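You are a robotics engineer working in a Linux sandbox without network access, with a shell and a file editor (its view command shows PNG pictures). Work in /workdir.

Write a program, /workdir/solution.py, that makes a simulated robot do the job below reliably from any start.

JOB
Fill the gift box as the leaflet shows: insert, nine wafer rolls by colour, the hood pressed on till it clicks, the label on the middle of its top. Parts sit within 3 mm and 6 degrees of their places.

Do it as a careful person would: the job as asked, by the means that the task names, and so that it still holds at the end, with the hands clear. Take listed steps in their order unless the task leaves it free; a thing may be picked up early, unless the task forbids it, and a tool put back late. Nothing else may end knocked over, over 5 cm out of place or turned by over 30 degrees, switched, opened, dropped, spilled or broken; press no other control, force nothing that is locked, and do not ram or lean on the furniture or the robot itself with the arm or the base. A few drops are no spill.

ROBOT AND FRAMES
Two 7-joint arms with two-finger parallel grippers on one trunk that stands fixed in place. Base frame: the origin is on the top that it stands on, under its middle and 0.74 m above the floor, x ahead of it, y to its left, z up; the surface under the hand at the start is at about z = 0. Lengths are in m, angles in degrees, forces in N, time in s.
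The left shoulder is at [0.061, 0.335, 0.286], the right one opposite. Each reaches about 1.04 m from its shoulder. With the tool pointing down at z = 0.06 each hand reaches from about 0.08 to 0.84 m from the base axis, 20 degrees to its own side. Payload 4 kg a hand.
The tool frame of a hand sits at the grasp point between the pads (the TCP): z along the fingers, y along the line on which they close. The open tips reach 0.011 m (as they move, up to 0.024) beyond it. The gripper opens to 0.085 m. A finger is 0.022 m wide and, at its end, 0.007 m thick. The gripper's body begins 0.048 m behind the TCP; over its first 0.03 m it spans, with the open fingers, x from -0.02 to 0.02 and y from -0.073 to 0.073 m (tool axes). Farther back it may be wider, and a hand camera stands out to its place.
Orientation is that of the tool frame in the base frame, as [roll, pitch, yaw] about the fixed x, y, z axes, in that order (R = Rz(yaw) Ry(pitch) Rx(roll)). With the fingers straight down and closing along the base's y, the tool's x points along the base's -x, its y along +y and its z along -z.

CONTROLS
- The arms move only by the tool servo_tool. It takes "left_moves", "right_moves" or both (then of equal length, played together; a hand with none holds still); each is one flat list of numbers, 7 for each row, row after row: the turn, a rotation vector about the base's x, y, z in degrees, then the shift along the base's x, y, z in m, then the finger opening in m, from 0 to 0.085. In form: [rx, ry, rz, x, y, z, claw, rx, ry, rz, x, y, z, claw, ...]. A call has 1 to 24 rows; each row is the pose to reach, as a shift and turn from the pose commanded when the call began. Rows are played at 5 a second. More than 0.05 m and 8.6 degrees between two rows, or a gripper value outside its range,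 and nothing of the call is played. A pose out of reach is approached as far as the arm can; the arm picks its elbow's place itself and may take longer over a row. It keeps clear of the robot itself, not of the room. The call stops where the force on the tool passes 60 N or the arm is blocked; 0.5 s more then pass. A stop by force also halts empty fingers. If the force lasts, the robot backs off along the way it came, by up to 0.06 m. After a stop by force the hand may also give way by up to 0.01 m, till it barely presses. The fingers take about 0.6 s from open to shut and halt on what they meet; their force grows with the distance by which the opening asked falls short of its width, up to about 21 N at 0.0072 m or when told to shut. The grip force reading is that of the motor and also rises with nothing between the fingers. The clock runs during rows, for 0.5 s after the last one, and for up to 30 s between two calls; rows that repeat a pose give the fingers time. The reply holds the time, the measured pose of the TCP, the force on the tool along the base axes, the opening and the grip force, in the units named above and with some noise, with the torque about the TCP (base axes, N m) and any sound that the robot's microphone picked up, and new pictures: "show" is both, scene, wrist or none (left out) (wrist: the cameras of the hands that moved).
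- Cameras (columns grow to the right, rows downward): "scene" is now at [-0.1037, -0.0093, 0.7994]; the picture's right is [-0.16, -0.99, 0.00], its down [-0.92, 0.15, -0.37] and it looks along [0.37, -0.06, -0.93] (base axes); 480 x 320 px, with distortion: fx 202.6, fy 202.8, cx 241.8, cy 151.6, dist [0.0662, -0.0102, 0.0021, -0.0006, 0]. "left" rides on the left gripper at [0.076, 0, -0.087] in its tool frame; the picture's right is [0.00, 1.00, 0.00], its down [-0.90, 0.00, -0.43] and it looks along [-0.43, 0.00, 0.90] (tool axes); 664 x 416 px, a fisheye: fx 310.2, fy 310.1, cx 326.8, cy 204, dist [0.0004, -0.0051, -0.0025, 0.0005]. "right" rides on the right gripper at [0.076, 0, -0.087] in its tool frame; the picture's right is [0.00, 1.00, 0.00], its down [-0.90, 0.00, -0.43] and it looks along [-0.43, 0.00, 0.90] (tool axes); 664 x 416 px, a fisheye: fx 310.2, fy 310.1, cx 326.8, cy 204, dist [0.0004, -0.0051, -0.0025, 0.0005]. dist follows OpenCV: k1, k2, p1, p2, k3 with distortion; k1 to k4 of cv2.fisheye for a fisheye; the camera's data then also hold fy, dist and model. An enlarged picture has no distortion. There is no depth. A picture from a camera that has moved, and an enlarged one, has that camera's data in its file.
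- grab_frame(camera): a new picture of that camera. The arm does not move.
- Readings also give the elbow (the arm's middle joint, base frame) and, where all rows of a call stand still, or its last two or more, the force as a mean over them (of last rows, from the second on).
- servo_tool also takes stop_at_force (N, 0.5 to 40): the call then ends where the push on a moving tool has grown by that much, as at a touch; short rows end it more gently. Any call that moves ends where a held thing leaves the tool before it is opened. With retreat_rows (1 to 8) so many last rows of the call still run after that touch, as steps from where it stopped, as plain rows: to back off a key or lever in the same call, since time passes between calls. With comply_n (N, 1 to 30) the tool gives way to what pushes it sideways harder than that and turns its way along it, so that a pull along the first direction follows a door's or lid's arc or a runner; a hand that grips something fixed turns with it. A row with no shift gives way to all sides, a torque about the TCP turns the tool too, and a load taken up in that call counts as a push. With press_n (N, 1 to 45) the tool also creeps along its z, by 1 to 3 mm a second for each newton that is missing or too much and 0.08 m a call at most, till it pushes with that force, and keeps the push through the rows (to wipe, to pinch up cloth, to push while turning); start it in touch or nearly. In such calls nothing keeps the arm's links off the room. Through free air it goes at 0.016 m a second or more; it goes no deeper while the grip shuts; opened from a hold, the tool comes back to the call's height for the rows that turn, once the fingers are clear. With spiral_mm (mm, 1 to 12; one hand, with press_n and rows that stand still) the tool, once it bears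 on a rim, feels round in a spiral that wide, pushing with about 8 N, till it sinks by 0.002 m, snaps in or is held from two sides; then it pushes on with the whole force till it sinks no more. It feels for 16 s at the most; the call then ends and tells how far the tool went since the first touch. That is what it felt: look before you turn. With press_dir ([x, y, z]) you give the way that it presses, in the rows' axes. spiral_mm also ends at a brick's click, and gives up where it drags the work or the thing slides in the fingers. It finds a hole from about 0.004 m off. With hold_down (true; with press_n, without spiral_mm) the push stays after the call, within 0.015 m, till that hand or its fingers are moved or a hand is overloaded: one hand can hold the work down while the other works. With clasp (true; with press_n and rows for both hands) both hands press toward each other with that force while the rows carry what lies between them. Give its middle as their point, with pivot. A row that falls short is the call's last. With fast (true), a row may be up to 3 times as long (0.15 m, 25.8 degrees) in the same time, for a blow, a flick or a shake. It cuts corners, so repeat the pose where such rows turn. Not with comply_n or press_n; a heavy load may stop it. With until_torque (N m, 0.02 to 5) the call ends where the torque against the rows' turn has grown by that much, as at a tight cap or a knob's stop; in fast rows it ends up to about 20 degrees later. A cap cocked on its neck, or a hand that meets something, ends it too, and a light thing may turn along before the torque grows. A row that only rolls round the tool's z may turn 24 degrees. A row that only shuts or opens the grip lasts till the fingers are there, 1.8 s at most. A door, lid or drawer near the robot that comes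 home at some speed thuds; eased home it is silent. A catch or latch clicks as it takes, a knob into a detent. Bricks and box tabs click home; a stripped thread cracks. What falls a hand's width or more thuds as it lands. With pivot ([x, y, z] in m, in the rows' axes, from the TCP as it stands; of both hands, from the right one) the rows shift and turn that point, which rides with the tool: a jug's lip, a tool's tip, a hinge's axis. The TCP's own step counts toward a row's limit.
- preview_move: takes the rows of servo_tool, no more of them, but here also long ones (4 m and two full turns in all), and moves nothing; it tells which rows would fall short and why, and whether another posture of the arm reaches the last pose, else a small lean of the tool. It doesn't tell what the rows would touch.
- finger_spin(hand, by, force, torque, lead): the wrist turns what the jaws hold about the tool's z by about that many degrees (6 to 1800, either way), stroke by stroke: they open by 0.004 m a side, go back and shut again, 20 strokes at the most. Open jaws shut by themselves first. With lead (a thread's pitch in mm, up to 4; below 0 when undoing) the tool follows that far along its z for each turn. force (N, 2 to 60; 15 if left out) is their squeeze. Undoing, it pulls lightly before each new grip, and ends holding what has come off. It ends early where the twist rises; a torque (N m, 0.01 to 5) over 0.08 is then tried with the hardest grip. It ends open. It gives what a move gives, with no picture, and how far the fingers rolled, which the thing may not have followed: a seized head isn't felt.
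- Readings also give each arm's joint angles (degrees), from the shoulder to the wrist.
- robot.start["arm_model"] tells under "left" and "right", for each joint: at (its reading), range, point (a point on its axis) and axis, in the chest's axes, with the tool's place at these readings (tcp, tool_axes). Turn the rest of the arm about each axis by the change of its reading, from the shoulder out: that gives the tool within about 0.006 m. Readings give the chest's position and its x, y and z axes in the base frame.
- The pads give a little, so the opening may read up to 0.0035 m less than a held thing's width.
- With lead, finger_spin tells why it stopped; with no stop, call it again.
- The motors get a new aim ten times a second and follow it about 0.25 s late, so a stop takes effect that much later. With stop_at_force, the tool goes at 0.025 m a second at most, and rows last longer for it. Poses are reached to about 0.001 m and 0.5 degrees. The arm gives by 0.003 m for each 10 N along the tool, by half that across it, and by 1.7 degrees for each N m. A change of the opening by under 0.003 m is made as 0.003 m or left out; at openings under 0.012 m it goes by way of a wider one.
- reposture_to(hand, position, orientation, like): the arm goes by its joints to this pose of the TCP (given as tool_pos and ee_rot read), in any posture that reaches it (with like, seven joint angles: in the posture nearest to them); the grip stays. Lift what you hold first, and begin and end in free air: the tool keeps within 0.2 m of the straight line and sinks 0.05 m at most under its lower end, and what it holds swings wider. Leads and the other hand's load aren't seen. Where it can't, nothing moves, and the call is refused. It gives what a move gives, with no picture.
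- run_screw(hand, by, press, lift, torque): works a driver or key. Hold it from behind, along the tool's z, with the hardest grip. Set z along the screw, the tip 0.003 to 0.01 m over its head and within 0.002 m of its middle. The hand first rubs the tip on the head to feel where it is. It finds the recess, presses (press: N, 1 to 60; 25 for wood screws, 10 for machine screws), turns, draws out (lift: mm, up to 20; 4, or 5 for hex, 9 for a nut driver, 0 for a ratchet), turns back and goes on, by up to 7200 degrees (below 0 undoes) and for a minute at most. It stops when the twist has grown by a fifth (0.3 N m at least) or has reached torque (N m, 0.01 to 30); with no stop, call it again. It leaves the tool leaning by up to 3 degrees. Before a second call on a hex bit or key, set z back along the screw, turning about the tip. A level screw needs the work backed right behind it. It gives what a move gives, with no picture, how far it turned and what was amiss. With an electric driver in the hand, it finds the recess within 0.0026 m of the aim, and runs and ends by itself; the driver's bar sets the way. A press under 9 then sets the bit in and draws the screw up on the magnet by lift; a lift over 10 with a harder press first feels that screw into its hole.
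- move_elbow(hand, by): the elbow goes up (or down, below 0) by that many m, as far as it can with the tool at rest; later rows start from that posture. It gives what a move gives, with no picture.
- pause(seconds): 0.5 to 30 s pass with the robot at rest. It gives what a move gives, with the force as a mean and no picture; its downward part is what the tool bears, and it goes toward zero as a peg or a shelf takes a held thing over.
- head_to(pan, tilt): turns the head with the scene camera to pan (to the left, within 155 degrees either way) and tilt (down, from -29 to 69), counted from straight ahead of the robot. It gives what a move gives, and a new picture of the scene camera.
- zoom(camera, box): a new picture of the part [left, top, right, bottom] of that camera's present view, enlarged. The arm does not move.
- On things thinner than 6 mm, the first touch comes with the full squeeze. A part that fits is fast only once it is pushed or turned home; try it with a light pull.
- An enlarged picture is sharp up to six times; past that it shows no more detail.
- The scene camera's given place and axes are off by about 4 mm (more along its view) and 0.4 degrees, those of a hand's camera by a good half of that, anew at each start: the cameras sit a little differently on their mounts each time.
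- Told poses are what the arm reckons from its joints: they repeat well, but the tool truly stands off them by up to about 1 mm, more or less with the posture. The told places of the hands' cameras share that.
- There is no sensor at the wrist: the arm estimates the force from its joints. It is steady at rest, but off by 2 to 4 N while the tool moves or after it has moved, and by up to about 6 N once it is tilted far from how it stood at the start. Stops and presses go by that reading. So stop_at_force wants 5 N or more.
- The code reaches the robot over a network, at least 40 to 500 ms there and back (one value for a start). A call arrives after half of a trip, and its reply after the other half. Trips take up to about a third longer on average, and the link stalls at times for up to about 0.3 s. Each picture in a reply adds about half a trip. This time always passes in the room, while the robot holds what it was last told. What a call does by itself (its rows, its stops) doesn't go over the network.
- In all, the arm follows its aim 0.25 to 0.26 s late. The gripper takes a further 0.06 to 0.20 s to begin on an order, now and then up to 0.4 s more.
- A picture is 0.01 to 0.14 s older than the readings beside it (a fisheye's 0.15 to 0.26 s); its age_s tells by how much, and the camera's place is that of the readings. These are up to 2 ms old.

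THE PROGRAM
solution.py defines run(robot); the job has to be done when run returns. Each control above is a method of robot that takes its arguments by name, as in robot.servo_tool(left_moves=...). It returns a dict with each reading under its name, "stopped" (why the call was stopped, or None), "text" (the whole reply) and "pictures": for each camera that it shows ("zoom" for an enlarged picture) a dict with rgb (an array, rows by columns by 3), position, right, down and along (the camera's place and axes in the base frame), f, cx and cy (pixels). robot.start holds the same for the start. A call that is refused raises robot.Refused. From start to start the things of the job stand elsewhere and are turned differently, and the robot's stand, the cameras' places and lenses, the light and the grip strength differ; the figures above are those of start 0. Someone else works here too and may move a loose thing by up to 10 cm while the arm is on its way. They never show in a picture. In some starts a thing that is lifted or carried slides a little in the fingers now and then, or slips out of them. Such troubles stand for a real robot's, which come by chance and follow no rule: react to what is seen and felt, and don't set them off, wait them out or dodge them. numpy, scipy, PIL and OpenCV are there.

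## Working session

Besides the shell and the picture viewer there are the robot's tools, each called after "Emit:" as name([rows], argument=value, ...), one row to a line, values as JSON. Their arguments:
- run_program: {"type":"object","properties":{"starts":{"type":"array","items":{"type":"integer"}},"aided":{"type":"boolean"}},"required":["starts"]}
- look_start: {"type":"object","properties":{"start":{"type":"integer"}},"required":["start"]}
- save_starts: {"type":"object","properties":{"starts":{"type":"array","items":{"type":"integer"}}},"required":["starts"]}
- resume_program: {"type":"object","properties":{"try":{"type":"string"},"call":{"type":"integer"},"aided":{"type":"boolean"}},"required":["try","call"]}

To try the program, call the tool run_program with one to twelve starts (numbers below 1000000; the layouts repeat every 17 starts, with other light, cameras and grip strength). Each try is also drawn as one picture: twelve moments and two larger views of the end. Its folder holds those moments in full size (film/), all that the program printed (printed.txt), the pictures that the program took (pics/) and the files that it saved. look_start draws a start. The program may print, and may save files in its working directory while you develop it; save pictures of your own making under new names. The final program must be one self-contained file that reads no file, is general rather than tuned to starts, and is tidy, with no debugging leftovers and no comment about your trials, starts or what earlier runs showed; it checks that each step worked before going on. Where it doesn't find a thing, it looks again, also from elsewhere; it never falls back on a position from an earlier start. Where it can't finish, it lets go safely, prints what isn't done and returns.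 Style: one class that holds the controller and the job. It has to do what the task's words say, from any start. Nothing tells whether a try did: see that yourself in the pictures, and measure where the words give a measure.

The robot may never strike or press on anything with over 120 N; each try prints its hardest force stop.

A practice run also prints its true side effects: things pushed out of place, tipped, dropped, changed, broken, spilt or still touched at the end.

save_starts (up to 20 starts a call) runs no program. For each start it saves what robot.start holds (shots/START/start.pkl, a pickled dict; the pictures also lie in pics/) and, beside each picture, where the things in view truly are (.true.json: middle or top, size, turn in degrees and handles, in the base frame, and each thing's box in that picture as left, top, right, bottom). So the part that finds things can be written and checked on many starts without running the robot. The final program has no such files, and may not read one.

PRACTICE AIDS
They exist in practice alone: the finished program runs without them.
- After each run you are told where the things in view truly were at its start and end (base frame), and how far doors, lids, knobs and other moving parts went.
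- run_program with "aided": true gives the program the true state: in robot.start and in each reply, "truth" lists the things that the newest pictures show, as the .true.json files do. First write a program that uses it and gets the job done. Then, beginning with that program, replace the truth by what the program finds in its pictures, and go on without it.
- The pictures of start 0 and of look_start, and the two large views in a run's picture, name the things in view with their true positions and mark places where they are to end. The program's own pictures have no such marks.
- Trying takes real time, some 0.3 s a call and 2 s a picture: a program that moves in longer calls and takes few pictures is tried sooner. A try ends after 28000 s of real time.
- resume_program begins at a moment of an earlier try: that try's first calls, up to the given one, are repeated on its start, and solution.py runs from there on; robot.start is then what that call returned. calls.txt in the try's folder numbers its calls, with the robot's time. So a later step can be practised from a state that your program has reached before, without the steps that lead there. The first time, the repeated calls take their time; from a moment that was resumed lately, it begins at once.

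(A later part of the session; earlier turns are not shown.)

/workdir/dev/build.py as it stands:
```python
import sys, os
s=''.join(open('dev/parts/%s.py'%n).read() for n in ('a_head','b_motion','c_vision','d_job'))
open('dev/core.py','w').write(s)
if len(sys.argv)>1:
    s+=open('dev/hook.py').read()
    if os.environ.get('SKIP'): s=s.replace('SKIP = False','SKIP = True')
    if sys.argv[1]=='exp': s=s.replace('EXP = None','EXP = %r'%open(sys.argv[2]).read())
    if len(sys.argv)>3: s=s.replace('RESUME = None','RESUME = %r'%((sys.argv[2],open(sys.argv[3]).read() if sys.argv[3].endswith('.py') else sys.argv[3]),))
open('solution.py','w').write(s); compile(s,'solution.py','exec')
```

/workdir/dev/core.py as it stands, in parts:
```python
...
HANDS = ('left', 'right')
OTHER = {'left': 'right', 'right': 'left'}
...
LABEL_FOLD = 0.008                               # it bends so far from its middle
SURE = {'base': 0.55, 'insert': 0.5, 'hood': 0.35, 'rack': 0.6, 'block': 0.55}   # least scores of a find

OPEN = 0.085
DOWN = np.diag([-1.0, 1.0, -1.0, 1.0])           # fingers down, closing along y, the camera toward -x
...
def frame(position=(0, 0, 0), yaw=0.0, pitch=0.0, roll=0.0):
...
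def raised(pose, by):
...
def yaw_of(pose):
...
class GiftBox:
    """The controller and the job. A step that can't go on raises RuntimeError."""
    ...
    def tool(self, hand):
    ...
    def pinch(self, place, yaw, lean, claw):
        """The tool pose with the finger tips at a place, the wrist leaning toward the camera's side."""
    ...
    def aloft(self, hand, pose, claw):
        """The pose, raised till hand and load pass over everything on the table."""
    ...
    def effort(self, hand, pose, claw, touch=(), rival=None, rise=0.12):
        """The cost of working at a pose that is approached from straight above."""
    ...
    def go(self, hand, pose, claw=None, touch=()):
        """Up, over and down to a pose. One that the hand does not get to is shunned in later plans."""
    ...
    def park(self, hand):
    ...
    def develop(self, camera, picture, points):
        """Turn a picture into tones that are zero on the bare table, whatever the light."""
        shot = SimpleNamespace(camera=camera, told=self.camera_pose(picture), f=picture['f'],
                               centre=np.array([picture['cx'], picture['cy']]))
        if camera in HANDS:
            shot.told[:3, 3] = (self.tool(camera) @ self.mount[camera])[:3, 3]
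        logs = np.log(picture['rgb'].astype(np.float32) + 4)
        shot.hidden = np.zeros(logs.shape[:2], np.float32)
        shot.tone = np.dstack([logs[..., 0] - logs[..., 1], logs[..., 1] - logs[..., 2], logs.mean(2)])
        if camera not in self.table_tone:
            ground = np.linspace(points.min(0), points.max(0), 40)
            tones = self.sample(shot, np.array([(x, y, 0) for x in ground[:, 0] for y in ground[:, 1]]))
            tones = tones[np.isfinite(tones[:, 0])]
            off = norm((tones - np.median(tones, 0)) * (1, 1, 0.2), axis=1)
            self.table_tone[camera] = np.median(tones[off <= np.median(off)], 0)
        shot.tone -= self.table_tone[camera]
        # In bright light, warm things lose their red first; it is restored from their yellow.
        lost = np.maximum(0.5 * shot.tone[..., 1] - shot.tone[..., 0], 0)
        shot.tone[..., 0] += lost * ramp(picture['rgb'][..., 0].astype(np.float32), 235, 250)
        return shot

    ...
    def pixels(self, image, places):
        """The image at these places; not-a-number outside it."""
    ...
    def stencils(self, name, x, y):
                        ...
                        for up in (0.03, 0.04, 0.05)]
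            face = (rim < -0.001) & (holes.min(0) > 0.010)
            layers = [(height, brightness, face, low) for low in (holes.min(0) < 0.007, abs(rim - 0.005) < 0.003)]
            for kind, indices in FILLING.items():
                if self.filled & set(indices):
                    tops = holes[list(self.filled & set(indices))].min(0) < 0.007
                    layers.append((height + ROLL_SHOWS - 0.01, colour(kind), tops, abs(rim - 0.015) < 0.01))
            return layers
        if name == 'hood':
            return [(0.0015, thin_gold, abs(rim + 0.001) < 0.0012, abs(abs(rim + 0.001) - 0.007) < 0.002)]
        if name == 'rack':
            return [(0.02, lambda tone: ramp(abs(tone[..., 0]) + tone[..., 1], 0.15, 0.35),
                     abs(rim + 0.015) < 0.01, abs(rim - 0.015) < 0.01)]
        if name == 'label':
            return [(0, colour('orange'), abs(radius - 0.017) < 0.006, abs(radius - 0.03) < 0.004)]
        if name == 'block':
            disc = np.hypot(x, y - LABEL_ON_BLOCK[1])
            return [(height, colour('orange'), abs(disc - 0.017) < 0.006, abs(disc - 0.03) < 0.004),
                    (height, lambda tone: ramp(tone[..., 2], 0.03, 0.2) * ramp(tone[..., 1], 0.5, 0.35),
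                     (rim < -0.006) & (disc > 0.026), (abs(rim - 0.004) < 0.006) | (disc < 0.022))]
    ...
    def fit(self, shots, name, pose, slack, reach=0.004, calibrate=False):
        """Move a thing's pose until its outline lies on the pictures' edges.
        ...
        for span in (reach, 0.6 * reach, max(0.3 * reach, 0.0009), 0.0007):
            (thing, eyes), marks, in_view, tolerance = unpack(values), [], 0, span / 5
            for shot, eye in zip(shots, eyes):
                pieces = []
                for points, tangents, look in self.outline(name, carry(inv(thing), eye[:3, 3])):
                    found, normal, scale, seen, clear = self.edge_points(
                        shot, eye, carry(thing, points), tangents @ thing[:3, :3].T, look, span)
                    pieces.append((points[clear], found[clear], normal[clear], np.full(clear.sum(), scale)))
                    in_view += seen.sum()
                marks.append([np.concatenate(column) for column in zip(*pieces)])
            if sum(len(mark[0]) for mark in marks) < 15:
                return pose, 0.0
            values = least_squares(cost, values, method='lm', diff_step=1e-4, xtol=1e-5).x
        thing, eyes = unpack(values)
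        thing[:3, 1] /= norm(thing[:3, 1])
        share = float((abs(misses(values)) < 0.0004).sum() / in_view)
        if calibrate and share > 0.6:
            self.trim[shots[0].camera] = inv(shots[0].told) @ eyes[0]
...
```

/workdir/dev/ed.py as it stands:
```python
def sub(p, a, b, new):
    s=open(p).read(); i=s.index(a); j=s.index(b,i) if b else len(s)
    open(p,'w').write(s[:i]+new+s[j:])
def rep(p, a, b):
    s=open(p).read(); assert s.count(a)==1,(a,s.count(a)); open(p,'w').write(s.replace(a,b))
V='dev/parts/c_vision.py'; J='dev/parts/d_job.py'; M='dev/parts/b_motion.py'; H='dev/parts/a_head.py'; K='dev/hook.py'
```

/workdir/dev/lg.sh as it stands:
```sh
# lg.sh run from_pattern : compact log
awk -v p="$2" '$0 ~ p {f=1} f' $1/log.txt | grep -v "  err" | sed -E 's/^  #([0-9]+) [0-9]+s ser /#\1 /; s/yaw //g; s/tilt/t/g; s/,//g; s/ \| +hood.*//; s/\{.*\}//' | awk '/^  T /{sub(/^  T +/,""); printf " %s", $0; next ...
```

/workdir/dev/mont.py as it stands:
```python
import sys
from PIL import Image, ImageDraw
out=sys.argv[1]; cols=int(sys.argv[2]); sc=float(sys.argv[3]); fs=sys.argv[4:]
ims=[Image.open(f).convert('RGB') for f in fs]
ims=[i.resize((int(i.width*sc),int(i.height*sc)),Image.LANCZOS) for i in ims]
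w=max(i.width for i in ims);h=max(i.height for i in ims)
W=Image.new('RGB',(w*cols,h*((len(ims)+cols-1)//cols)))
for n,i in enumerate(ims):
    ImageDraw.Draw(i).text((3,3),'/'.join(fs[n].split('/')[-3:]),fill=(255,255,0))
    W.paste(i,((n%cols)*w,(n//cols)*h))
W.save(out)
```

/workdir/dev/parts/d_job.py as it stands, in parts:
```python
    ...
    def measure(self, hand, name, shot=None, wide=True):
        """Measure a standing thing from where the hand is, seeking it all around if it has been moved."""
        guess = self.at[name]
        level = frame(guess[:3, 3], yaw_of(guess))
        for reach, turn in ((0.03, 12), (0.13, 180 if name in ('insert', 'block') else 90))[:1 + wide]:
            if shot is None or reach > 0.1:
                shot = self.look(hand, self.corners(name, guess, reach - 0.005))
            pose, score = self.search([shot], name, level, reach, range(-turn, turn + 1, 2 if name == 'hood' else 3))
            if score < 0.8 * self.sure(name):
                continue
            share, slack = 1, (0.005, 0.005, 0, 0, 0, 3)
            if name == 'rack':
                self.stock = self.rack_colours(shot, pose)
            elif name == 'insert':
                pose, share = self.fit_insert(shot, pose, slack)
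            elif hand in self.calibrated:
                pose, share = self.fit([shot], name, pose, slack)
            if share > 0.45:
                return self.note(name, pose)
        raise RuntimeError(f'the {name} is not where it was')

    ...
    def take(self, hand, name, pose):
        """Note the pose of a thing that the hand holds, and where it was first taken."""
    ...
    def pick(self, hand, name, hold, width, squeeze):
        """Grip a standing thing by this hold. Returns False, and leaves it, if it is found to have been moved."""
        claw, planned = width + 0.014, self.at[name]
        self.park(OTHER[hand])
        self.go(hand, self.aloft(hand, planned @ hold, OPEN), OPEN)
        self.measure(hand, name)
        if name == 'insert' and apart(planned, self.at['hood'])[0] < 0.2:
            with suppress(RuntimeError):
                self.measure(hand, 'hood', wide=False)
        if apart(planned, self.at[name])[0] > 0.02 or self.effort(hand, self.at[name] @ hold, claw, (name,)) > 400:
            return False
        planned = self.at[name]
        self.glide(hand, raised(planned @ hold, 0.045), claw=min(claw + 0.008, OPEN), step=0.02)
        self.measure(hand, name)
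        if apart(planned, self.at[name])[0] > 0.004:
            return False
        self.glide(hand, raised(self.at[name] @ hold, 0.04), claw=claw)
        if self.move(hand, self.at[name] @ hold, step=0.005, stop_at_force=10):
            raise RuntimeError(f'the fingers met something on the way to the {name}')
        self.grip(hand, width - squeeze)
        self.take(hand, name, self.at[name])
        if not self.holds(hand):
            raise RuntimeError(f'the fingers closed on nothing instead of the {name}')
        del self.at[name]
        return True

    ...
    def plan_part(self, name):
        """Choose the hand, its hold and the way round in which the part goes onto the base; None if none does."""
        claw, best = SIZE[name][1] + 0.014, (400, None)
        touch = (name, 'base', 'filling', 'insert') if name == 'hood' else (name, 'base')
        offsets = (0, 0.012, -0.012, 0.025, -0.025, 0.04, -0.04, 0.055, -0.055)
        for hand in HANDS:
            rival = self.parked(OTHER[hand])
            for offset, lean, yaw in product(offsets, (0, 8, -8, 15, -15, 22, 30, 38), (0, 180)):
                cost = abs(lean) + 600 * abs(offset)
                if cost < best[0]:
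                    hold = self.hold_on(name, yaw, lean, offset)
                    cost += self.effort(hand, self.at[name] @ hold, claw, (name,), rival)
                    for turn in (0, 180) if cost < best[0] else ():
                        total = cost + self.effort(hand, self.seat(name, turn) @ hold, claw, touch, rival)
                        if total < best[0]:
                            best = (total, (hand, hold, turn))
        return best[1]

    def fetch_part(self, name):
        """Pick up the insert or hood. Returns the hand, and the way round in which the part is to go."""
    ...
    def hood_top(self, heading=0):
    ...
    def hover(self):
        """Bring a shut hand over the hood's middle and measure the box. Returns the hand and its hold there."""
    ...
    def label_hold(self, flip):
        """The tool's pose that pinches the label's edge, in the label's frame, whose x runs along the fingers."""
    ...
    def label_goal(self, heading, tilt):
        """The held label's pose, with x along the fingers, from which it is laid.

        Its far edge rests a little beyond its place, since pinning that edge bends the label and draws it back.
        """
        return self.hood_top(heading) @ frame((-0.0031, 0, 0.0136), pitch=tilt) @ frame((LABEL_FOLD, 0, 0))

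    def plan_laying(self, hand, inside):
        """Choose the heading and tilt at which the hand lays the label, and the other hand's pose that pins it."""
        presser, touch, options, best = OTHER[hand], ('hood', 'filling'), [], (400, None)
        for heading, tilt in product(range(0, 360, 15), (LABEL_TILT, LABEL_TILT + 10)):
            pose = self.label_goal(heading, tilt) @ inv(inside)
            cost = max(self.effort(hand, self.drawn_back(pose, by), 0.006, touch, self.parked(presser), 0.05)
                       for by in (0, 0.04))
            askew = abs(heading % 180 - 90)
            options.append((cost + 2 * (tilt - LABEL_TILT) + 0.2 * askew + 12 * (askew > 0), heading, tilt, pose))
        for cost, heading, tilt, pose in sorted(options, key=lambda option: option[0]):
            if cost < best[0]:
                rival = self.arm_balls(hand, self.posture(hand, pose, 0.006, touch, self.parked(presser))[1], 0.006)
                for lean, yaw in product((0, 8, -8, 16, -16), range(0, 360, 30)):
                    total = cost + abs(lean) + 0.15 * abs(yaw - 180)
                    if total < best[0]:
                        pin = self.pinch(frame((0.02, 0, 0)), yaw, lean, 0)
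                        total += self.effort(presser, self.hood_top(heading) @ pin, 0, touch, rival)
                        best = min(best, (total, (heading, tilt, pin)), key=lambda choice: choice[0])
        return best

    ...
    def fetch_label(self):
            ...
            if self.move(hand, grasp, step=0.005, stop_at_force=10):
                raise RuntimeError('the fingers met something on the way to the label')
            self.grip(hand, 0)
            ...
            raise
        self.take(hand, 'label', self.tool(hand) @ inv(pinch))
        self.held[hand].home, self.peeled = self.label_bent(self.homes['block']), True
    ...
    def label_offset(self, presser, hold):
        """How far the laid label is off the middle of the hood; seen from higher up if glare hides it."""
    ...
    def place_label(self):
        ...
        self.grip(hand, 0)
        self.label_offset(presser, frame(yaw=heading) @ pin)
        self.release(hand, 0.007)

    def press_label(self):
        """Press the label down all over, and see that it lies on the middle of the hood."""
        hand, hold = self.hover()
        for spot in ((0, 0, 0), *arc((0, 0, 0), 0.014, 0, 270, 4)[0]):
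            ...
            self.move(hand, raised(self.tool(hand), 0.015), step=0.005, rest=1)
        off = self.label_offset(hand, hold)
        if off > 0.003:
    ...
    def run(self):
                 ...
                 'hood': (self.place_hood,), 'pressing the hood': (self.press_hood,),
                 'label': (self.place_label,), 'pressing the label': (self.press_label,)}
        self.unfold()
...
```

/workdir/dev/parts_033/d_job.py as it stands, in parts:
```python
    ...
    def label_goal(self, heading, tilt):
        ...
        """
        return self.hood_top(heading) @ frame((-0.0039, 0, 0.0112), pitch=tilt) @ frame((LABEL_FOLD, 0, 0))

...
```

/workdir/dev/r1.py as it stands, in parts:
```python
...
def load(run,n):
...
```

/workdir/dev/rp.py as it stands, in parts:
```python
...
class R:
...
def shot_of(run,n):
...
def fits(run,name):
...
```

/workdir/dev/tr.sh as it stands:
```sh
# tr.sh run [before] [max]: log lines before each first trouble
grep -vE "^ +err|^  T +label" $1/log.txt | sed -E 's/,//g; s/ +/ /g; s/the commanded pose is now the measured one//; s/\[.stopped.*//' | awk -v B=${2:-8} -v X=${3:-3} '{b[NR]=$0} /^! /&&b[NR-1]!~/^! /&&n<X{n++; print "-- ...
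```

```bash
cd /workdir; sed -E 's/,//g; s/ +/ /g; s/the commanded pose is now the measured one//' runs/050_start37/log.txt | grep -v "^ err" > /tmp/l.txt; n=$(grep -n "^> aim_label" /tmp/l.txt | head -1 | cut -d: -f1); sed -n "$n,+42p" /tmp/l.txt | sed -E 's/\| +hood.*//' | cut -c1-150
```

```text
> aim_label #371 ['right']
 #372 728s rep l [270.1 510.2 350.2] [179.7 0.1 40.0] F [-1.5 -0.5 1.7] g 85.2 0.1 [-38 -4 2 103 0 81 1] 
 #373 729s ser l [270.2 510.0 350.0] [-179.9 -0.2 40.0] F [-1.1 -0.9 1.3] g 85.2 0.1 
 #374 734s rep r [234.2 -90.4 155.7] [-119.9 -0.2 58.3] F [-3.6 -0.5 -0.5] g 0.3 30.1 [12 42 -1 113 -38 77 71] 
 #375 735s ser r [234.4 -90.4 156.0] [-120.2 0.3 58.3] F [-4.3 -0.7 -0.4] g 0.3 29.4 
 #376 737s ser l [270.2 510.1 350.0] [-179.9 -0.2 40.0] F [-1.2 -0.9 1.4] g 0.0 29.1 
 #377 744s rep l [192.6 -64.4 239.8] [180.0 7.9 148.2] F [-2.4 -0.4 -0.2] g 0.0 28.7 [75 14 0 103 6 56 133] 
 #378 746s ser l [192.7 -64.3 240.0] [-179.9 7.9 148.2] F [-2.4 -0.4 -0.3] g 0.0 28.3 
 z379 search label 0.50 [208.2 -72.6 137.6|0.3 30.2 148.5]
 z379 fit label 0.87 [209.4 -72.9 138.3|0.3 30.2 148.5] d [-1.3 -0.4 0.0|0.0 0.0 0.0] 
 z379 fit insert 0.78 [212.4 -76.6 4.3|0.0 0.0 88.3] d [0.7 0.3 0.3|0.0 0.0 -0.1] 
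 #380 748s ser r [233.3 -91.5 132.0] [-119.9 -0.1 58.3] F [-4.4 -0.8 0.8] g 0.3 29.5 
 T label [208 -74 116] yaw 63.0 tilt 25 z [104 127] 
 #382 750s ser l [192.2 -63.6 180.1] [179.8 8.3 148.2] F [-1.2 -0.1 2.5] g 0.0 28.7 
 z383 search label 0.48 [207.0 -73.6 113.7|-0.1 29.9 148.2]
 z383 fit label 0.81 [208.6 -73.9 114.6|-0.1 29.9 148.2] d [-1.8 -0.5 0.0|-0.0 0.0 -0.0] 
 z383 fit label 0.79 [208.6 -74.0 114.6|-0.1 29.9 148.2] d [-0.3 0.1 -0.0|-0.0 0.0 -0.0] 
 z383 fit insert 0.82 [212.3 -76.6 4.0|0.0 0.0 88.3] d [0.0 0.1 0.0|0.0 0.0 -0.0] 
 #384 752s ser r [233.6 -91.6 122.9] [-119.9 -0.1 58.3] F [-3.4 -1.6 1.0] g 0.3 29.7 
 T label [207 -74 107] yaw 63.0 tilt 25 z [95 118] 
 #386 754s ser l [192.3 -63.6 180.1] [-180.0 7.8 148.8] F [-0.5 -2.1 3.0] g 0.0 28.2 
 #387 756s ser l [191.9 -63.6 127.6] [-179.9 7.9 148.3] F [-1.4 -0.2 2.9] g 0.0 29.1 
 T label [207 -74 107] yaw 63.0 tilt 25 z [95 118] 
 #389 759s ser l [191.8 -63.0 121.0] [-179.8 7.9 147.8] F [-2.4 0.7 8.8] g 0.0 27.1 {'press_n': 10 'hold_down': True 'press_dir': [0 0 -1]} ['left_sti
 #390 761s ser r [233.3 -91.7 126.4] [-120.0 -0.1 58.4] F [-3.6 -1.1 0.6] g 6.0 0.1 ['left_still pressing with: 10']
 #391 763s ser r [245.4 -99.4 126.2] [-120.0 -0.1 58.3] F [-5.0 -0.9 -0.3] g 6.0 0.1 ['left_still pressing with: 10']
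 T label [218 -83 107] yaw 72.0 tilt 27 z [95 119] 
 #393 766s ser r [267.2 -113.3 130.4] [-120.0 -0.1 58.3] F [-4.5 -0.8 -0.2] g 6.0 0.0 ['left_still pressing with: 10']
 T label [241 -97 109] yaw 69.0 tilt 33 z [95 124] 
 #395 769s ser l [192.1 -64.6 152.2] [-179.9 7.9 147.8] F [-2.1 -0.5 1.1] g 0.0 28.8 
 T label [241 -97 109] yaw 68.0 tilt 33 z [95 123] 
 #397 771s ser r [267.1 -113.1 130.5] [-120.0 -0.1 58.4] F [-4.5 -0.8 -0.2] g 0.3 29.9 
 #398 772s ser l [192.1 -63.5 184.8] [-179.9 7.9 148.3] F [-0.3 -0.7 0.1] g 0.0 28.6 
 z399 search label 0.04 [212.6 -87.8 96.0|0.0 0.0 88.2]
 z399 fit label 0.00 [212.6 -87.8 96.0|0.0 0.0 88.2] d [0.0 0.0 0.0|0.0 0.0 -0.0] 
 z399 fit label 0.00 [212.0 -75.8 96.0|0.0 0.0 88.2] d [-0.0 0.0 0.0|0.0 0.0 -0.0] 
 #400 775s ser l [191.9 -63.3 250.1] [179.9 8.2 148.3] F [-2.8 0.5 0.6] g 0.0 28.7 
 z401 search label 0.39 [241.3 -98.2 96.0|0.0 0.0 88.2]
 z401 fit label 0.65 [245.5 -98.8 96.0|0.0 0.0 88.2] d [-0.5 -4.1 0.0|0.0 0.0 0.0] 
 z401 fit label 0.00 [212.0 -75.8 96.0|0.0 0.0 88.2] d [-0.0 0.0 0.0|0.0 0.0 -0.0] 
 z401 fit insert 0.75 [212.8 -77.4 4.3|0.0 0.0 88.4] d [-0.8 -0.5 0.3|0.0 0.0 0.1] 
 #402 778s ser r [267.1 -113.1 130.4] [-120.0 -0.1 58.4] F [-4.5 -0.8 -0.2] g 6.8 0.1 
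> press_label #402 []
```

```bash
cd /workdir; sed -n '/def tip/,/def obstacles/p' dev/parts/b_motion.py; for r in runs/04[28]_* runs/050_*; do echo -n "${r:5} "; grep "hold_down" $r/log.txt | head -1 | sed -E 's/,//g; s/ +/ /g' | awk '{print $8,$9,$10,$11,"|"}' | tr '\n' ' '; done | fold -w 200
```

```text
    def tip(self, claw):
        """How far the finger tips reach beyond the TCP at this opening."""
        return np.interp(claw, (0.016, 0.047, 0.06, OPEN), (0.024, 0.0213, 0.019, 0.011))

    def pinch(self, place, yaw, lean, claw):
        """The tool pose with the finger tips at a place, the wrist leaning toward the camera's side."""
        return place @ frame(yaw=yaw, pitch=-lean) @ DOWN @ frame((0, 0, -self.tip(claw)))

    def hand_balls(self, claw):
        """Balls that cover the hand in the tool frame: first the fingers, then links, body, camera and wrist."""
        tip, half = self.tip(claw), claw / 2
        knuckle = np.array([np.interp(claw, (0, 0.047, OPEN), (0.0555, 0.0615, 0.062)), -0.064 - 0.28 * claw])
        fingers, links = [], []
        for side in (-1, 1):
            for x in (-1, 0, 1):
                fingers += [chain((0.007 * x, side * (half + 0.004), tip - 0.003), (0.007 * x, side * (half + 0.004), tip - 0.036), 0.0042, 7),
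                            chain((0.004 * x, side * (half + 0.008), tip - 0.012), (0.004 * x, side * (half + 0.008), tip - 0.045), 0.006, 5)]
            for x in (-0.008, 0.008):
                joint = (x, side * (half + 0.026), tip - 0.049)
                links += [chain(joint, (x, side * knuckle[0], knuckle[1]), 0.0075, 6),
                          chain((1.4 * x, side * (half + 0.009), tip - 0.045), (1.4 * x, side * 0.013, -0.08), 0.008, 5)]
        body = [(0, 0, -0.075, 0.03), (0, 0, -0.1, 0.042), (0, 0, -0.13, 0.042), (0.076, 0, -0.098, 0.021),
                (0.05, 0, -0.113, 0.015), (-0.042, 0, -0.102, 0.027), (0.052, -0.025, -0.153, 0.026), (0.052, 0.025, -0.153, 0.026)]
        return np.concatenate(fingers + links + [body, chain((0, 0, -0.17), (0, 0, -0.31), 0.047, 4)])

    def arm_balls(self, hand, joints, claw):
        """Balls that cover the load, the hand and the arm, in that order."""
        elbow, tool = self.forward(hand, joints)
        shoulder = self.arm[hand].shoulder
        return np.r_[moved(tool, np.r_[self.load[hand], self.hand_balls(claw)]),
                     chain(carry(tool, (0, 0, -0.31)), elbow, 0.05, 6),
                     chain(elbow, 0.6 * shoulder + 0.4 * elbow, 0.055, 5)]

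    def obstacles(self):
042_start29 [-179.9 0.1 -80.8] F | 042_start30 [179.8 0.4 -131.8] F | 042_start31 [179.9 0.4 -97.9] F | 042_start32 [180.0 0.2 -88.9] F | 042_start33 [-179.5 0.2 -99.0] F | 042_start34 [179.7 0.2 -137
.6] F | 042_start35 [-179.9 0.6 131.1] F | 042_start36 042_start37 [-180.0 0.1 -165.6] F | 042_start38 [-179.9 0.2 -113.3] F | 042_start39 [-180.0 0.4 112.9] F | 042_start40 [179.8 0.3 -134.7] F | 048
_start1008 [-179.7 0.0 -83.0] F | 048_start1015 [-179.8 0.3 -80.7] F | 048_start1026 [-179.8 0.0 -134.1] F | 048_start1031 [-179.8 0.2 -132.9] F | 048_start1032 [-180.0 0.2 89.4] F | 048_start1044 [17
9.9 0.3 128.5] F | 048_start1063 [-179.9 0.4 -118.0] F | 048_start1075 [179.8 0.3 -113.3] F | 048_start1082 [180.0 0.7 -132.6] F | 048_start1094 [179.7 0.4 -134.2] F | 048_start1097 [179.4 0.3 -117.9]
 F | 048_start36 [180.0 0.2 -135.8] F | 050_start1008 [-179.6 0.5 -82.7] F | 050_start1032 [-179.9 0.5 114.8] F | 050_start1044 [-179.8 0.1 128.1] F | 050_start1094 [179.9 0.3 -135.0] F | 050_start109
7 [179.9 0.1 -118.2] F | 050_start37 [-179.8 7.9 147.8] F | 050_start41 [179.7 0.0 128.4] F | 050_start42 [180.0 0.3 106.8] F | 050_start44 [179.8 0.1 -106.5] F | 050_start45 [-179.9 0.5 -132.3] F | 0
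50_start46 [-180.0 0.3 114.5] F | 050_start47 [-179.9 0.2 -133.1] F | 
```

```bash
cd /workdir; cat > /tmp/e.py <<'E'
exec(open('dev/ed.py').read())
sub(J,"                for lean, yaw in product((0, 8, -8, 16, -16), range(0, 360, 30)):","        return best\n\n    def slide_way",'''                for turn in (0, 15, -15, 30, -30, 45, -45, 60, -60, 90, -90, 180):
                    total = cost + 0.2 * abs(turn)
                    if total < best[0]:
                        pin = self.pinch(frame((0.02, 0, 0)), 180 + turn, 0, 0)
                        total += self.effort(presser, self.hood_top(heading) @ pin, 0, touch, rival)
                        best = min(best, (total, (heading, tilt, pin)), key=lambda choice: choice[0])
''')
rep(J,"frame((-0.0031, 0, 0.0136), pitch=tilt)","frame((-0.0039, 0, 0.0112), pitch=tilt)")
rep(J,"self.take(hand, 'label', self.tool(hand) @ inv(pinch))","self.take(hand, 'label', raised(self.tool(hand) @ inv(pinch), -LABEL_DROOP))")
rep(H,"SURE = {","LABEL_DROOP = 0.0024                             # and hangs about so far under the fingers' plane\nSURE = {")
E
python /tmp/e.py; python dev/build.py; cat > dev/pl.py <<'E'
exec(open('dev/rp.py').read())
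def ctl(path):
    r=R(); r.start=pickle.load(open('shots/0/start.pkl','rb')); g=GiftBox(r); g.__dict__.update(pickle.load(open(path,'rb'))); return g
if len(sys.argv)>1:
  for run in sys.argv[1:]:
    f=sorted(glob.glob(run+'/s*_place_label.pkl'))
    if not f: continue
    g=ctl(f[0]); out=[]
    for hand in HANDS:
        for flip in (90,-90):
            c,p=g.plan_laying(hand,inv(g.label_hold(flip)))
            out.append('%s%+d: %.0f %s'%(hand[0],flip,c,p and 'h%d t%d pin%d'%(p[0],p[1],(yaw_of(p[2]@DOWN))%360-180)))
    print(run[5:],' | '.join(out))
E
python dev/pl.py runs/050_start{37,41,42,44,45,46,47,1008,1094,1097} runs/042_start{29,30,31,32,33,34,35,38,39,40} runs/048_start36
```

```text
050_start37 l+90: 112 h135 t30 pin-15 | l-90: 114 h135 t30 pin0 | r+90: 94 h60 t30 pin-15 | r-90: 94 h60 t30 pin14
050_start41 l+90: 133 h150 t30 pin-15 | l-90: 134 h150 t30 pin0 | r+90: 76 h60 t20 pin0 | r-90: 75 h60 t20 pin0
050_start42 l+90: 113 h225 t30 pin-15 | l-90: 114 h225 t30 pin14 | r+90: 39 h90 t20 pin0 | r-90: 39 h90 t20 pin0
050_start44 l+90: 58 h255 t20 pin0 | l-90: 58 h255 t20 pin0 | r+90: 57 h105 t20 pin0 | r-90: 58 h105 t20 pin0
050_start45 l+90: 59 h285 t20 pin0 | l-90: 59 h285 t20 pin0 | r+90: 136 h165 t30 pin-15 | r-90: 136 h195 t30 pin14
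050_start46 l+90: 75 h60 t20 pin14 | l-90: 75 h60 t20 pin14 | r+90: 61 h285 t20 pin0 | r-90: 61 h285 t20 pin0
050_start47 l+90: 35 h270 t20 pin0 | l-90: 35 h270 t20 pin0 | r+90: 138 h180 t30 pin0 | r-90: 136 h165 t30 pin14
050_start1008 l+90: 75 h60 t20 pin14 | l-90: 75 h60 t20 pin14 | r+90: 59 h285 t20 pin0 | r-90: 59 h285 t20 pin0
050_start1094 l+90: 86 h120 t20 pin0 | l-90: 85 h120 t20 pin0 | r+90: 129 h30 t30 pin0 | r-90: 129 h30 t30 pin14
050_start1097 l+90: 37 h90 t20 pin0 | l-90: 37 h90 t20 pin0 | r+90: 74 h300 t20 pin0 | r-90: 74 h300 t20 pin0
042_start29 l+90: 75 h60 t20 pin14 | l-90: 75 h60 t20 pin14 | r+90: 61 h285 t20 pin0 | r-90: 61 h285 t20 pin0
042_start30 l+90: 35 h270 t20 pin0 | l-90: 35 h270 t20 pin0 | r+90: 136 h195 t30 pin-15 | r-90: 136 h165 t30 pin14
042_start31 l+90: 35 h270 t20 pin0 | l-90: 35 h270 t20 pin0 | r+90: 57 h105 t20 pin0 | r-90: 57 h105 t20 pin0
042_start32 l+90: 39 h90 t20 pin-15 | l-90: 39 h90 t20 pin-15 | r+90: 113 h315 t30 pin-15 | r-90: 114 h315 t30 pin0
042_start33 l+90: 58 h75 t20 pin0 | l-90: 58 h75 t20 pin0 | r+90: 36 h270 t20 pin0 | r-90: 36 h270 t20 pin0
042_start34 l+90: 57 h105 t20 pin0 | l-90: 57 h105 t20 pin0 | r+90: 130 h30 t30 pin0 | r-90: 130 h30 t30 pin14
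042_start35 l+90: 112 h225 t30 pin-15 | l-90: 112 h225 t30 pin14 | r+90: 35 h90 t20 pin0 | r-90: 35 h90 t20 pin0
042_start38 l+90: 37 h90 t20 pin0 | l-90: 37 h90 t20 pin0 | r+90: 74 h300 t20 pin0 | r-90: 74 h300 t20 pin0
042_start39 l+90: 75 h60 t20 pin14 | l-90: 75 h60 t20 pin14 | r+90: 59 h285 t20 pin0 | r-90: 59 h285 t20 pin0
042_start40 l+90: 74 h120 t20 pin0 | l-90: 74 h120 t20 pin0 | r+90: 130 h30 t30 pin0 | r-90: 129 h30 t30 pin14
048_start36 l+90: 37 h90 t20 pin0 | l-90: 36 h90 t20 pin0 | r+90: 133 h330 t30 pin-15 | r-90: 135 h330 t30 pin0
```

```bash
cd /workdir; cat > /tmp/e.py <<'E'
exec(open('dev/ed.py').read())
rep(J,"""        self.label_offset(presser, frame(yaw=heading) @ pin)
""","""        if self.label_offset(presser, frame(yaw=heading) @ pin) > 0.012:
            raise RuntimeError('the label has stayed on the finger')
""")
rep(J,'''        """Press the label down all over, and see that it lies on the middle of the hood."""
''','''        """Press the label down all over."""
''')
sub(J,"        off = self.label_offset(hand, hold)","    # ----",'''
    def check_label(self):
        off = self.label_offset(*self.hover())
        if off > 0.003:
            raise RuntimeError(f'the label lies {off * 1000:.1f} mm off the middle of the hood')

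''')
rep(J,"'pressing the label': (self.press_label,)}","'pressing the label': (self.press_label,),\n                 'label on the middle': (self.check_label,)}")
E
python /tmp/e.py; bash dev/tr.sh runs/050_start37 7 2 150; grep "T trouble" runs/050_start37/log.txt | head -1 | tr '|' '\n' | grep hood
```

```text
-----
 z274 search hood 0.47 [263.9 188.7 0.0|0.0 0.0 94.0]
 z274 fit hood 0.53 [263.6 188.6 0.0|0.0 0.0 94.5] d [-0.1 0.4 0.0|0.0 0.0 0.5] 
 #275 523s ser r [263.2 189.0 121.6] [-180.0 0.4 -85.7] F [-1.4 -2.0 0.6] g 81.9 0.0 
 z276 search hood 0.47 [263.6 188.6 0.0|0.0 0.0 94.5]
 z276 fit hood 0.42 [263.5 188.7 0.0|0.0 0.0 94.5] d [0.1 0.1 0.0|0.0 0.0 0.0] 
 z277 search hood 0.39 [263.6 188.6 0.0|0.0 0.0 94.5]
 z277 fit hood 0.42 [263.2 188.5 0.0|0.0 0.0 94.6] d [-0.1 0.3 0.0|0.0 0.0 0.1] 
! fetch_part: the hood is not where it was
-----
 z293 search hood 0.47 [263.8 188.7 0.0|0.0 0.0 94.0]
 z293 fit hood 0.52 [263.4 188.7 0.0|0.0 0.0 94.5] d [0.0 0.5 0.0|0.0 0.0 0.5] 
 #294 555s ser r [263.2 188.5 121.8] [179.9 -0.2 -85.7] F [-0.6 0.7 -0.3] g 81.9 0.1 
 z295 search hood 0.51 [263.4 188.7 0.0|0.0 0.0 94.5]
 z295 fit hood 0.44 [263.5 188.5 0.0|0.0 0.0 94.5] d [-0.2 -0.1 0.0|0.0 0.0 -0.0] 
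 z296 search hood 0.41 [263.4 188.7 0.0|0.0 0.0 94.5]
 z296 fit hood 0.38 [263.3 188.3 0.0|0.0 0.0 94.6] d [-0.4 0.1 0.0|0.0 0.0 0.1] 
! fetch_part: the hood is not where it was
  hood [263, 188, 43] yaw -85.0 tilt 0 z [0, 86] 
```

```bash
cd /workdir; r=runs/050_start37; grep -E "fit hood" $r/log.txt | sed -n 5,12p | cut -c1-90; python dev/mont.py /tmp/m.png 2 0.65 $r/f274_hood.jpg $r/f276_hood.jpg; for r in runs/04[28]_* runs/050_*; do grep -E "fit hood" $r/log.txt | grep -E ", 0.0\|0.0, 0.0" | awk '{printf "%s ", $4}'; echo -n "| "; done | fold -w 220
```

```text
  z293 fit hood 0.52 [263.4 188.7 0.0|0.0 0.0 94.5] d [0.0 0.5 0.0|0.0 0.0 0.5] 
  z295 fit hood 0.44 [263.5 188.5 0.0|0.0 0.0 94.5] d [-0.2 -0.1 0.0|0.0 0.0 -0.0] 
  z296 fit hood 0.38 [263.3 188.3 0.0|0.0 0.0 94.6] d [-0.4 0.1 0.0|0.0 0.0 0.1] 
  z312 fit hood 0.54 [263.4 188.7 0.0|0.0 0.0 94.4] d [0.1 0.4 0.0|0.0 0.0 0.4] 
  z314 fit hood 0.46 [263.6 188.7 0.0|0.0 0.0 94.4] d [-0.0 -0.1 0.0|0.0 0.0 0.0] 
  z322 fit hood 0.77 [346.5 -81.7 123.1|0.1 -0.6 86.3] d [-0.2 0.0 0.6|-0.0 -0.1 0.1] 
  z322 fit hood 0.77 [346.5 -81.7 123.1|0.1 -0.6 86.3] d [0.3 0.0 -1.4|-0.0 -0.6 0.1] 
  z325 fit hood 0.66 [212.7 -72.0 42.4|-0.1 0.7 89.0] d [1.1 0.1 0.3|-0.0 1.0 0.1] 
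| | | | | | | | | | | | | | | | | | | | | | | | | | | | | | | | | | | | 
```

View /tmp/m.png

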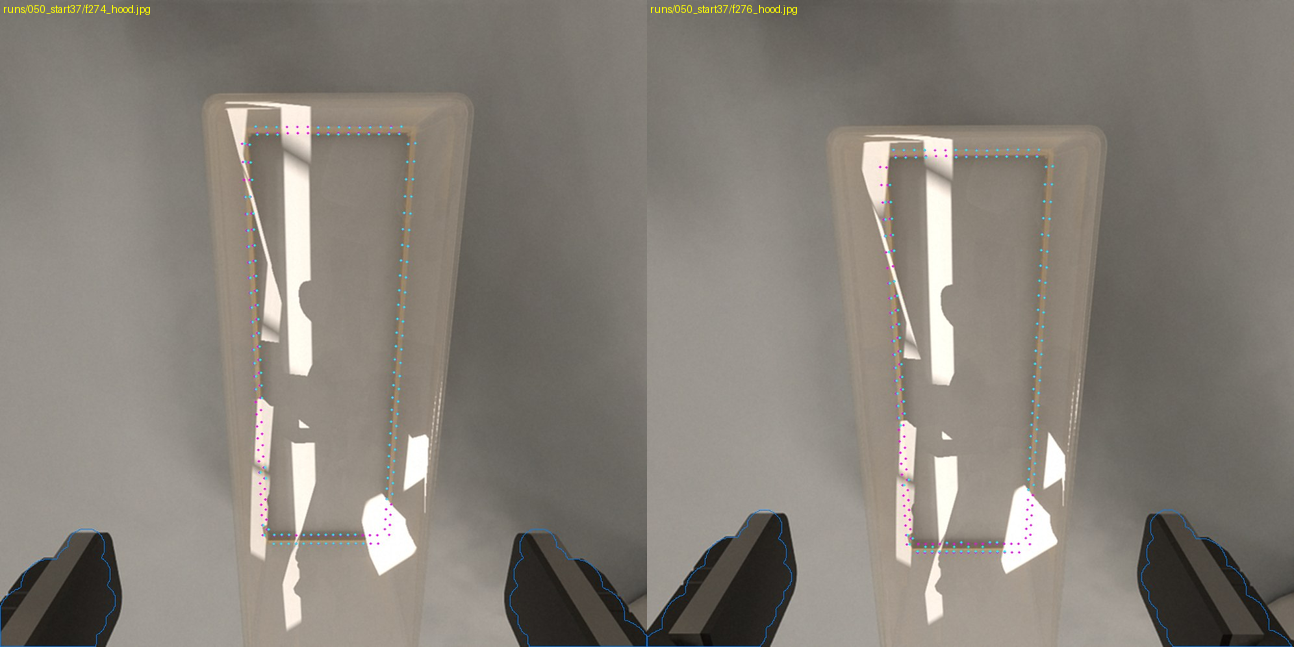

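```bash
cd /workdir; cat > /tmp/e.py <<'E'
exec(open('dev/ed.py').read())
rep(V,"""        shot.hidden = np.zeros(logs.shape[:2], np.float32)
""","""        shot.hidden = np.zeros(logs.shape[:2], np.float32)
        shot.glare = cv2.dilate((picture['rgb'].min(2) > 205).astype(np.float32), np.ones((5, 5)))
""")
rep(V,"""                    in_view += seen.sum()
""","""                    if name == 'hood':
                        seen &= clear | ~(self.pixels(shot.glare, found) > 0.5)
                    in_view += seen.sum()
""")
rep(J,"""        claw, planned = width + 0.014, self.at[name]
        self.park(OTHER[hand])
        self.go(hand, self.aloft(hand, planned @ hold, OPEN), OPEN)
""","""        claw, planned = width + 0.014, self.at[name]
        self.park(OTHER[hand])
        self.go(hand, self.aloft(hand, planned @ hold, OPEN), OPEN)
        self.shunned.append((hand, planned @ hold))
""")
rep(J,"""        del self.at[name]
        return True""","""        del self.at[name], self.shunned[-1]
        return True""")
rep(J,"            if share > 0.45:\n","            if share > (0.35 if name == 'hood' else 0.45):\n")
E
python /tmp/e.py; python dev/build.py; cat > /tmp/a.py <<'E'
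exec(open('dev/rp.py').read())
out=[]
for run in sorted(glob.glob('runs/0[45][028]_*')):
    for n,name,share,pose,guess in fits(run,'hood'):
        if abs(pose[2,3])<1e-4 and share<.65:
            g,s=shot_of(run,n); p,sh=g.fit([s],'hood',guess,(0.005,0.005,0,0,0,3)); out.append('%s:%d %.2f>%.2f'%(run[14:],n,share,sh))
print(' | '.join(out))
E
python /tmp/a.py; bash dev/tr.sh runs/050_start1032 6 1 150;  bash dev/tr.sh runs/050_start47 5 1 150
```

```text
29:288 0.56>0.73 | 29:290 0.63>0.82 | 31:42 0.62>0.73 | 32:42 0.52>0.52 | 32:68 0.61>0.61 | 33:43 0.63>0.63 | 35:278 0.62>0.78 | 35:280 0.55>0.73 | 35:308 0.58>0.76 | 35:310 0.58>0.73 | 37:41 0.47>0.46 | 37:273 0.46>0.52 | 37:275 0.50>0.55 | 39:42 0.53>0.56 | 40:42 0.64>0.67 | 40:279 0.60>0.82 | 40:281 0.64>0.87 | 1008:41 0.34>0.90 | 1026:41 0.62>0.66 | 1026:279 0.57>0.79 | 1026:281 0.56>0.73 | 1031:42 0.52>0.72 | 1032:379 0.64>0.74 | 1032:381 0.62>0.75 | 1063:41 0.62>0.68 | 1082:296 0.63>0.77 | 1082:298 0.64>0.78 | 1094:41 0.61>0.62 | 1094:271 0.56>0.78 | 1094:273 0.33>0.33 | 1097:41 0.62>0.68 | 36:41 0.59>0.71 | 36:43 0.50>0.58 | 1032:42 0.55>0.55 | 1032:296 0.57>0.71 | 1032:298 0.59>0.76 | 1044:41 0.64>0.78 | 1094:41 0.63>0.65 | 1094:271 0.53>0.72 | 1094:273 0.55>0.77 | 1097:41 0.59>0.65 | 1097:273 0.62>0.71 | 37:41 0.43>0.42 | 37:274 0.53>0.65 | 37:276 0.42>0.53 | 37:277 0.42>0.48 | 37:293 0.52>0.65 | 37:295 0.44>0.54 | 37:296 0.38>0.43 | 37:312 0.54>0.66 | 37:314 0.46>0.56 | 41:41 0.50>0.75 | 42:41 0.47>0.58 | 42:273 0.59>0.64 | 42:275 0.57>0.63 | 44:273 0.64>0.83 | 44:275 0.64>0.86 | 45:42 0.49>0.69
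-----
 z42 fit hood 0.55 [333.1 293.1 0.0|0.0 0.0 144.4] d [0.7 1.8 0.0|0.0 0.0 0.4] 
 #43 110s ser r [182.4 242.9 85.9] [-179.8 7.9 -87.4] F [-3.8 0.3 0.5] g 69.2 0.0 
 z44 search insert 0.70 [179.6 301.1 0.0|0.0 0.0 -87.2]
 z44 fit insert 0.99 [179.6 301.5 0.0|0.0 0.0 -87.2] d [-0.4 -0.1 0.0|0.0 0.0 -0.0] 
 #45 112s ser r [182.7 243.4 80.8] [179.7 7.9 -87.0] F [-1.0 -0.2 0.8] g 61.2 0.0 
 #46 115s ser r [182.8 244.1 49.0] [179.5 7.9 -87.3] F [-0.3 0.1 2.6] g 61.2 0.2 {'stop_at_force': 10} STOP stopped in row 10 (right hand): the force 
! fetch_part: the fingers met something on the way to the insert
-----
 #299 534s ser l [300.7 341.1 76.7] [179.8 0.0 102.1] F [-0.7 0.1 1.8] g 74.5 0.0 {'stop_at_force': 10} 
 #300 536s ser l [300.9 341.1 76.8] [179.8 0.1 102.1] F [-1.1 0.3 1.4] g 60.0 17.2 
 #301 537s ser l [301.0 340.9 96.5] [179.8 0.1 102.1] F [-1.9 0.0 -1.5] g 60.0 17.5 
> aim_part #301 ['left' 0]
 #302 539s ser l [300.8 340.7 202.0] [179.8 0.1 102.1] F [0.3 -0.6 -0.7] g 60.0 18.1 
! aim_part: the left arm has no free way
```

```bash
cd /workdir; r=runs/050_start1032; grep -A3 "^  #46 " $r/log.txt | head -1 | cut -c1-330;  grep "T trouble" $r/log.txt | head -1 | tr '|' '\n' | grep -E "hood|nsert"; grep -E "^< plan_part" $r/log.txt | cut -c1-100; ls $r | grep -E "^z04" | tr '\n' ' '; python dev/mont.py /tmp/m.png 2 0.6 $r/f044_insert.jpg $r/f042_hood.jpg runs/048_start1094/f273_hood.jpg runs/050_start37/f041_hood.jpg; grep -E "z273" runs/048_start1094/log.txt | cut -c1-100
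```

```text
  #46 115s ser r [182.8, 244.1, 49.0] [179.5, 7.9, -87.3] F [-0.3, 0.1, 2.6] g 61.2 0.2 {'stop_at_force': 10} STOP stopped in row 10 (right hand): the force on the tool changed by as much as was asked; the commanded pose now lies on the row's line, as far along as the tool got ["stopped in row 10 (right hand): the force on the t
 nsert [159, 249, 15] yaw -87.0 tilt 0 z [0, 30] 
  hood [334, 293, 43] yaw -36.0 tilt 0 z [0, 86] 
< plan_part ['right', '[58.0 -0.0 41.1|180.0 8.0 -0.0]', 0]
< plan_part ['right', '[28.0 -0.0 41.1|180.0 8.0 -0.0]', 0]
< plan_part ['left', '[0.0 0.0 77.0|180.0 0.0 180.0]', 180]
z041.pkl z041.png z042.pkl z042.png z044.pkl z044.png   z273 search hood 0.38 [305.1 245.4 0.0|0.0 0.0 88.0]
  z273 fit hood 0.33 [304.4 245.4 0.0|0.0 0.0 88.3] d [-0.0 0.7 0.0|0.0 0.0 0.3] 
```

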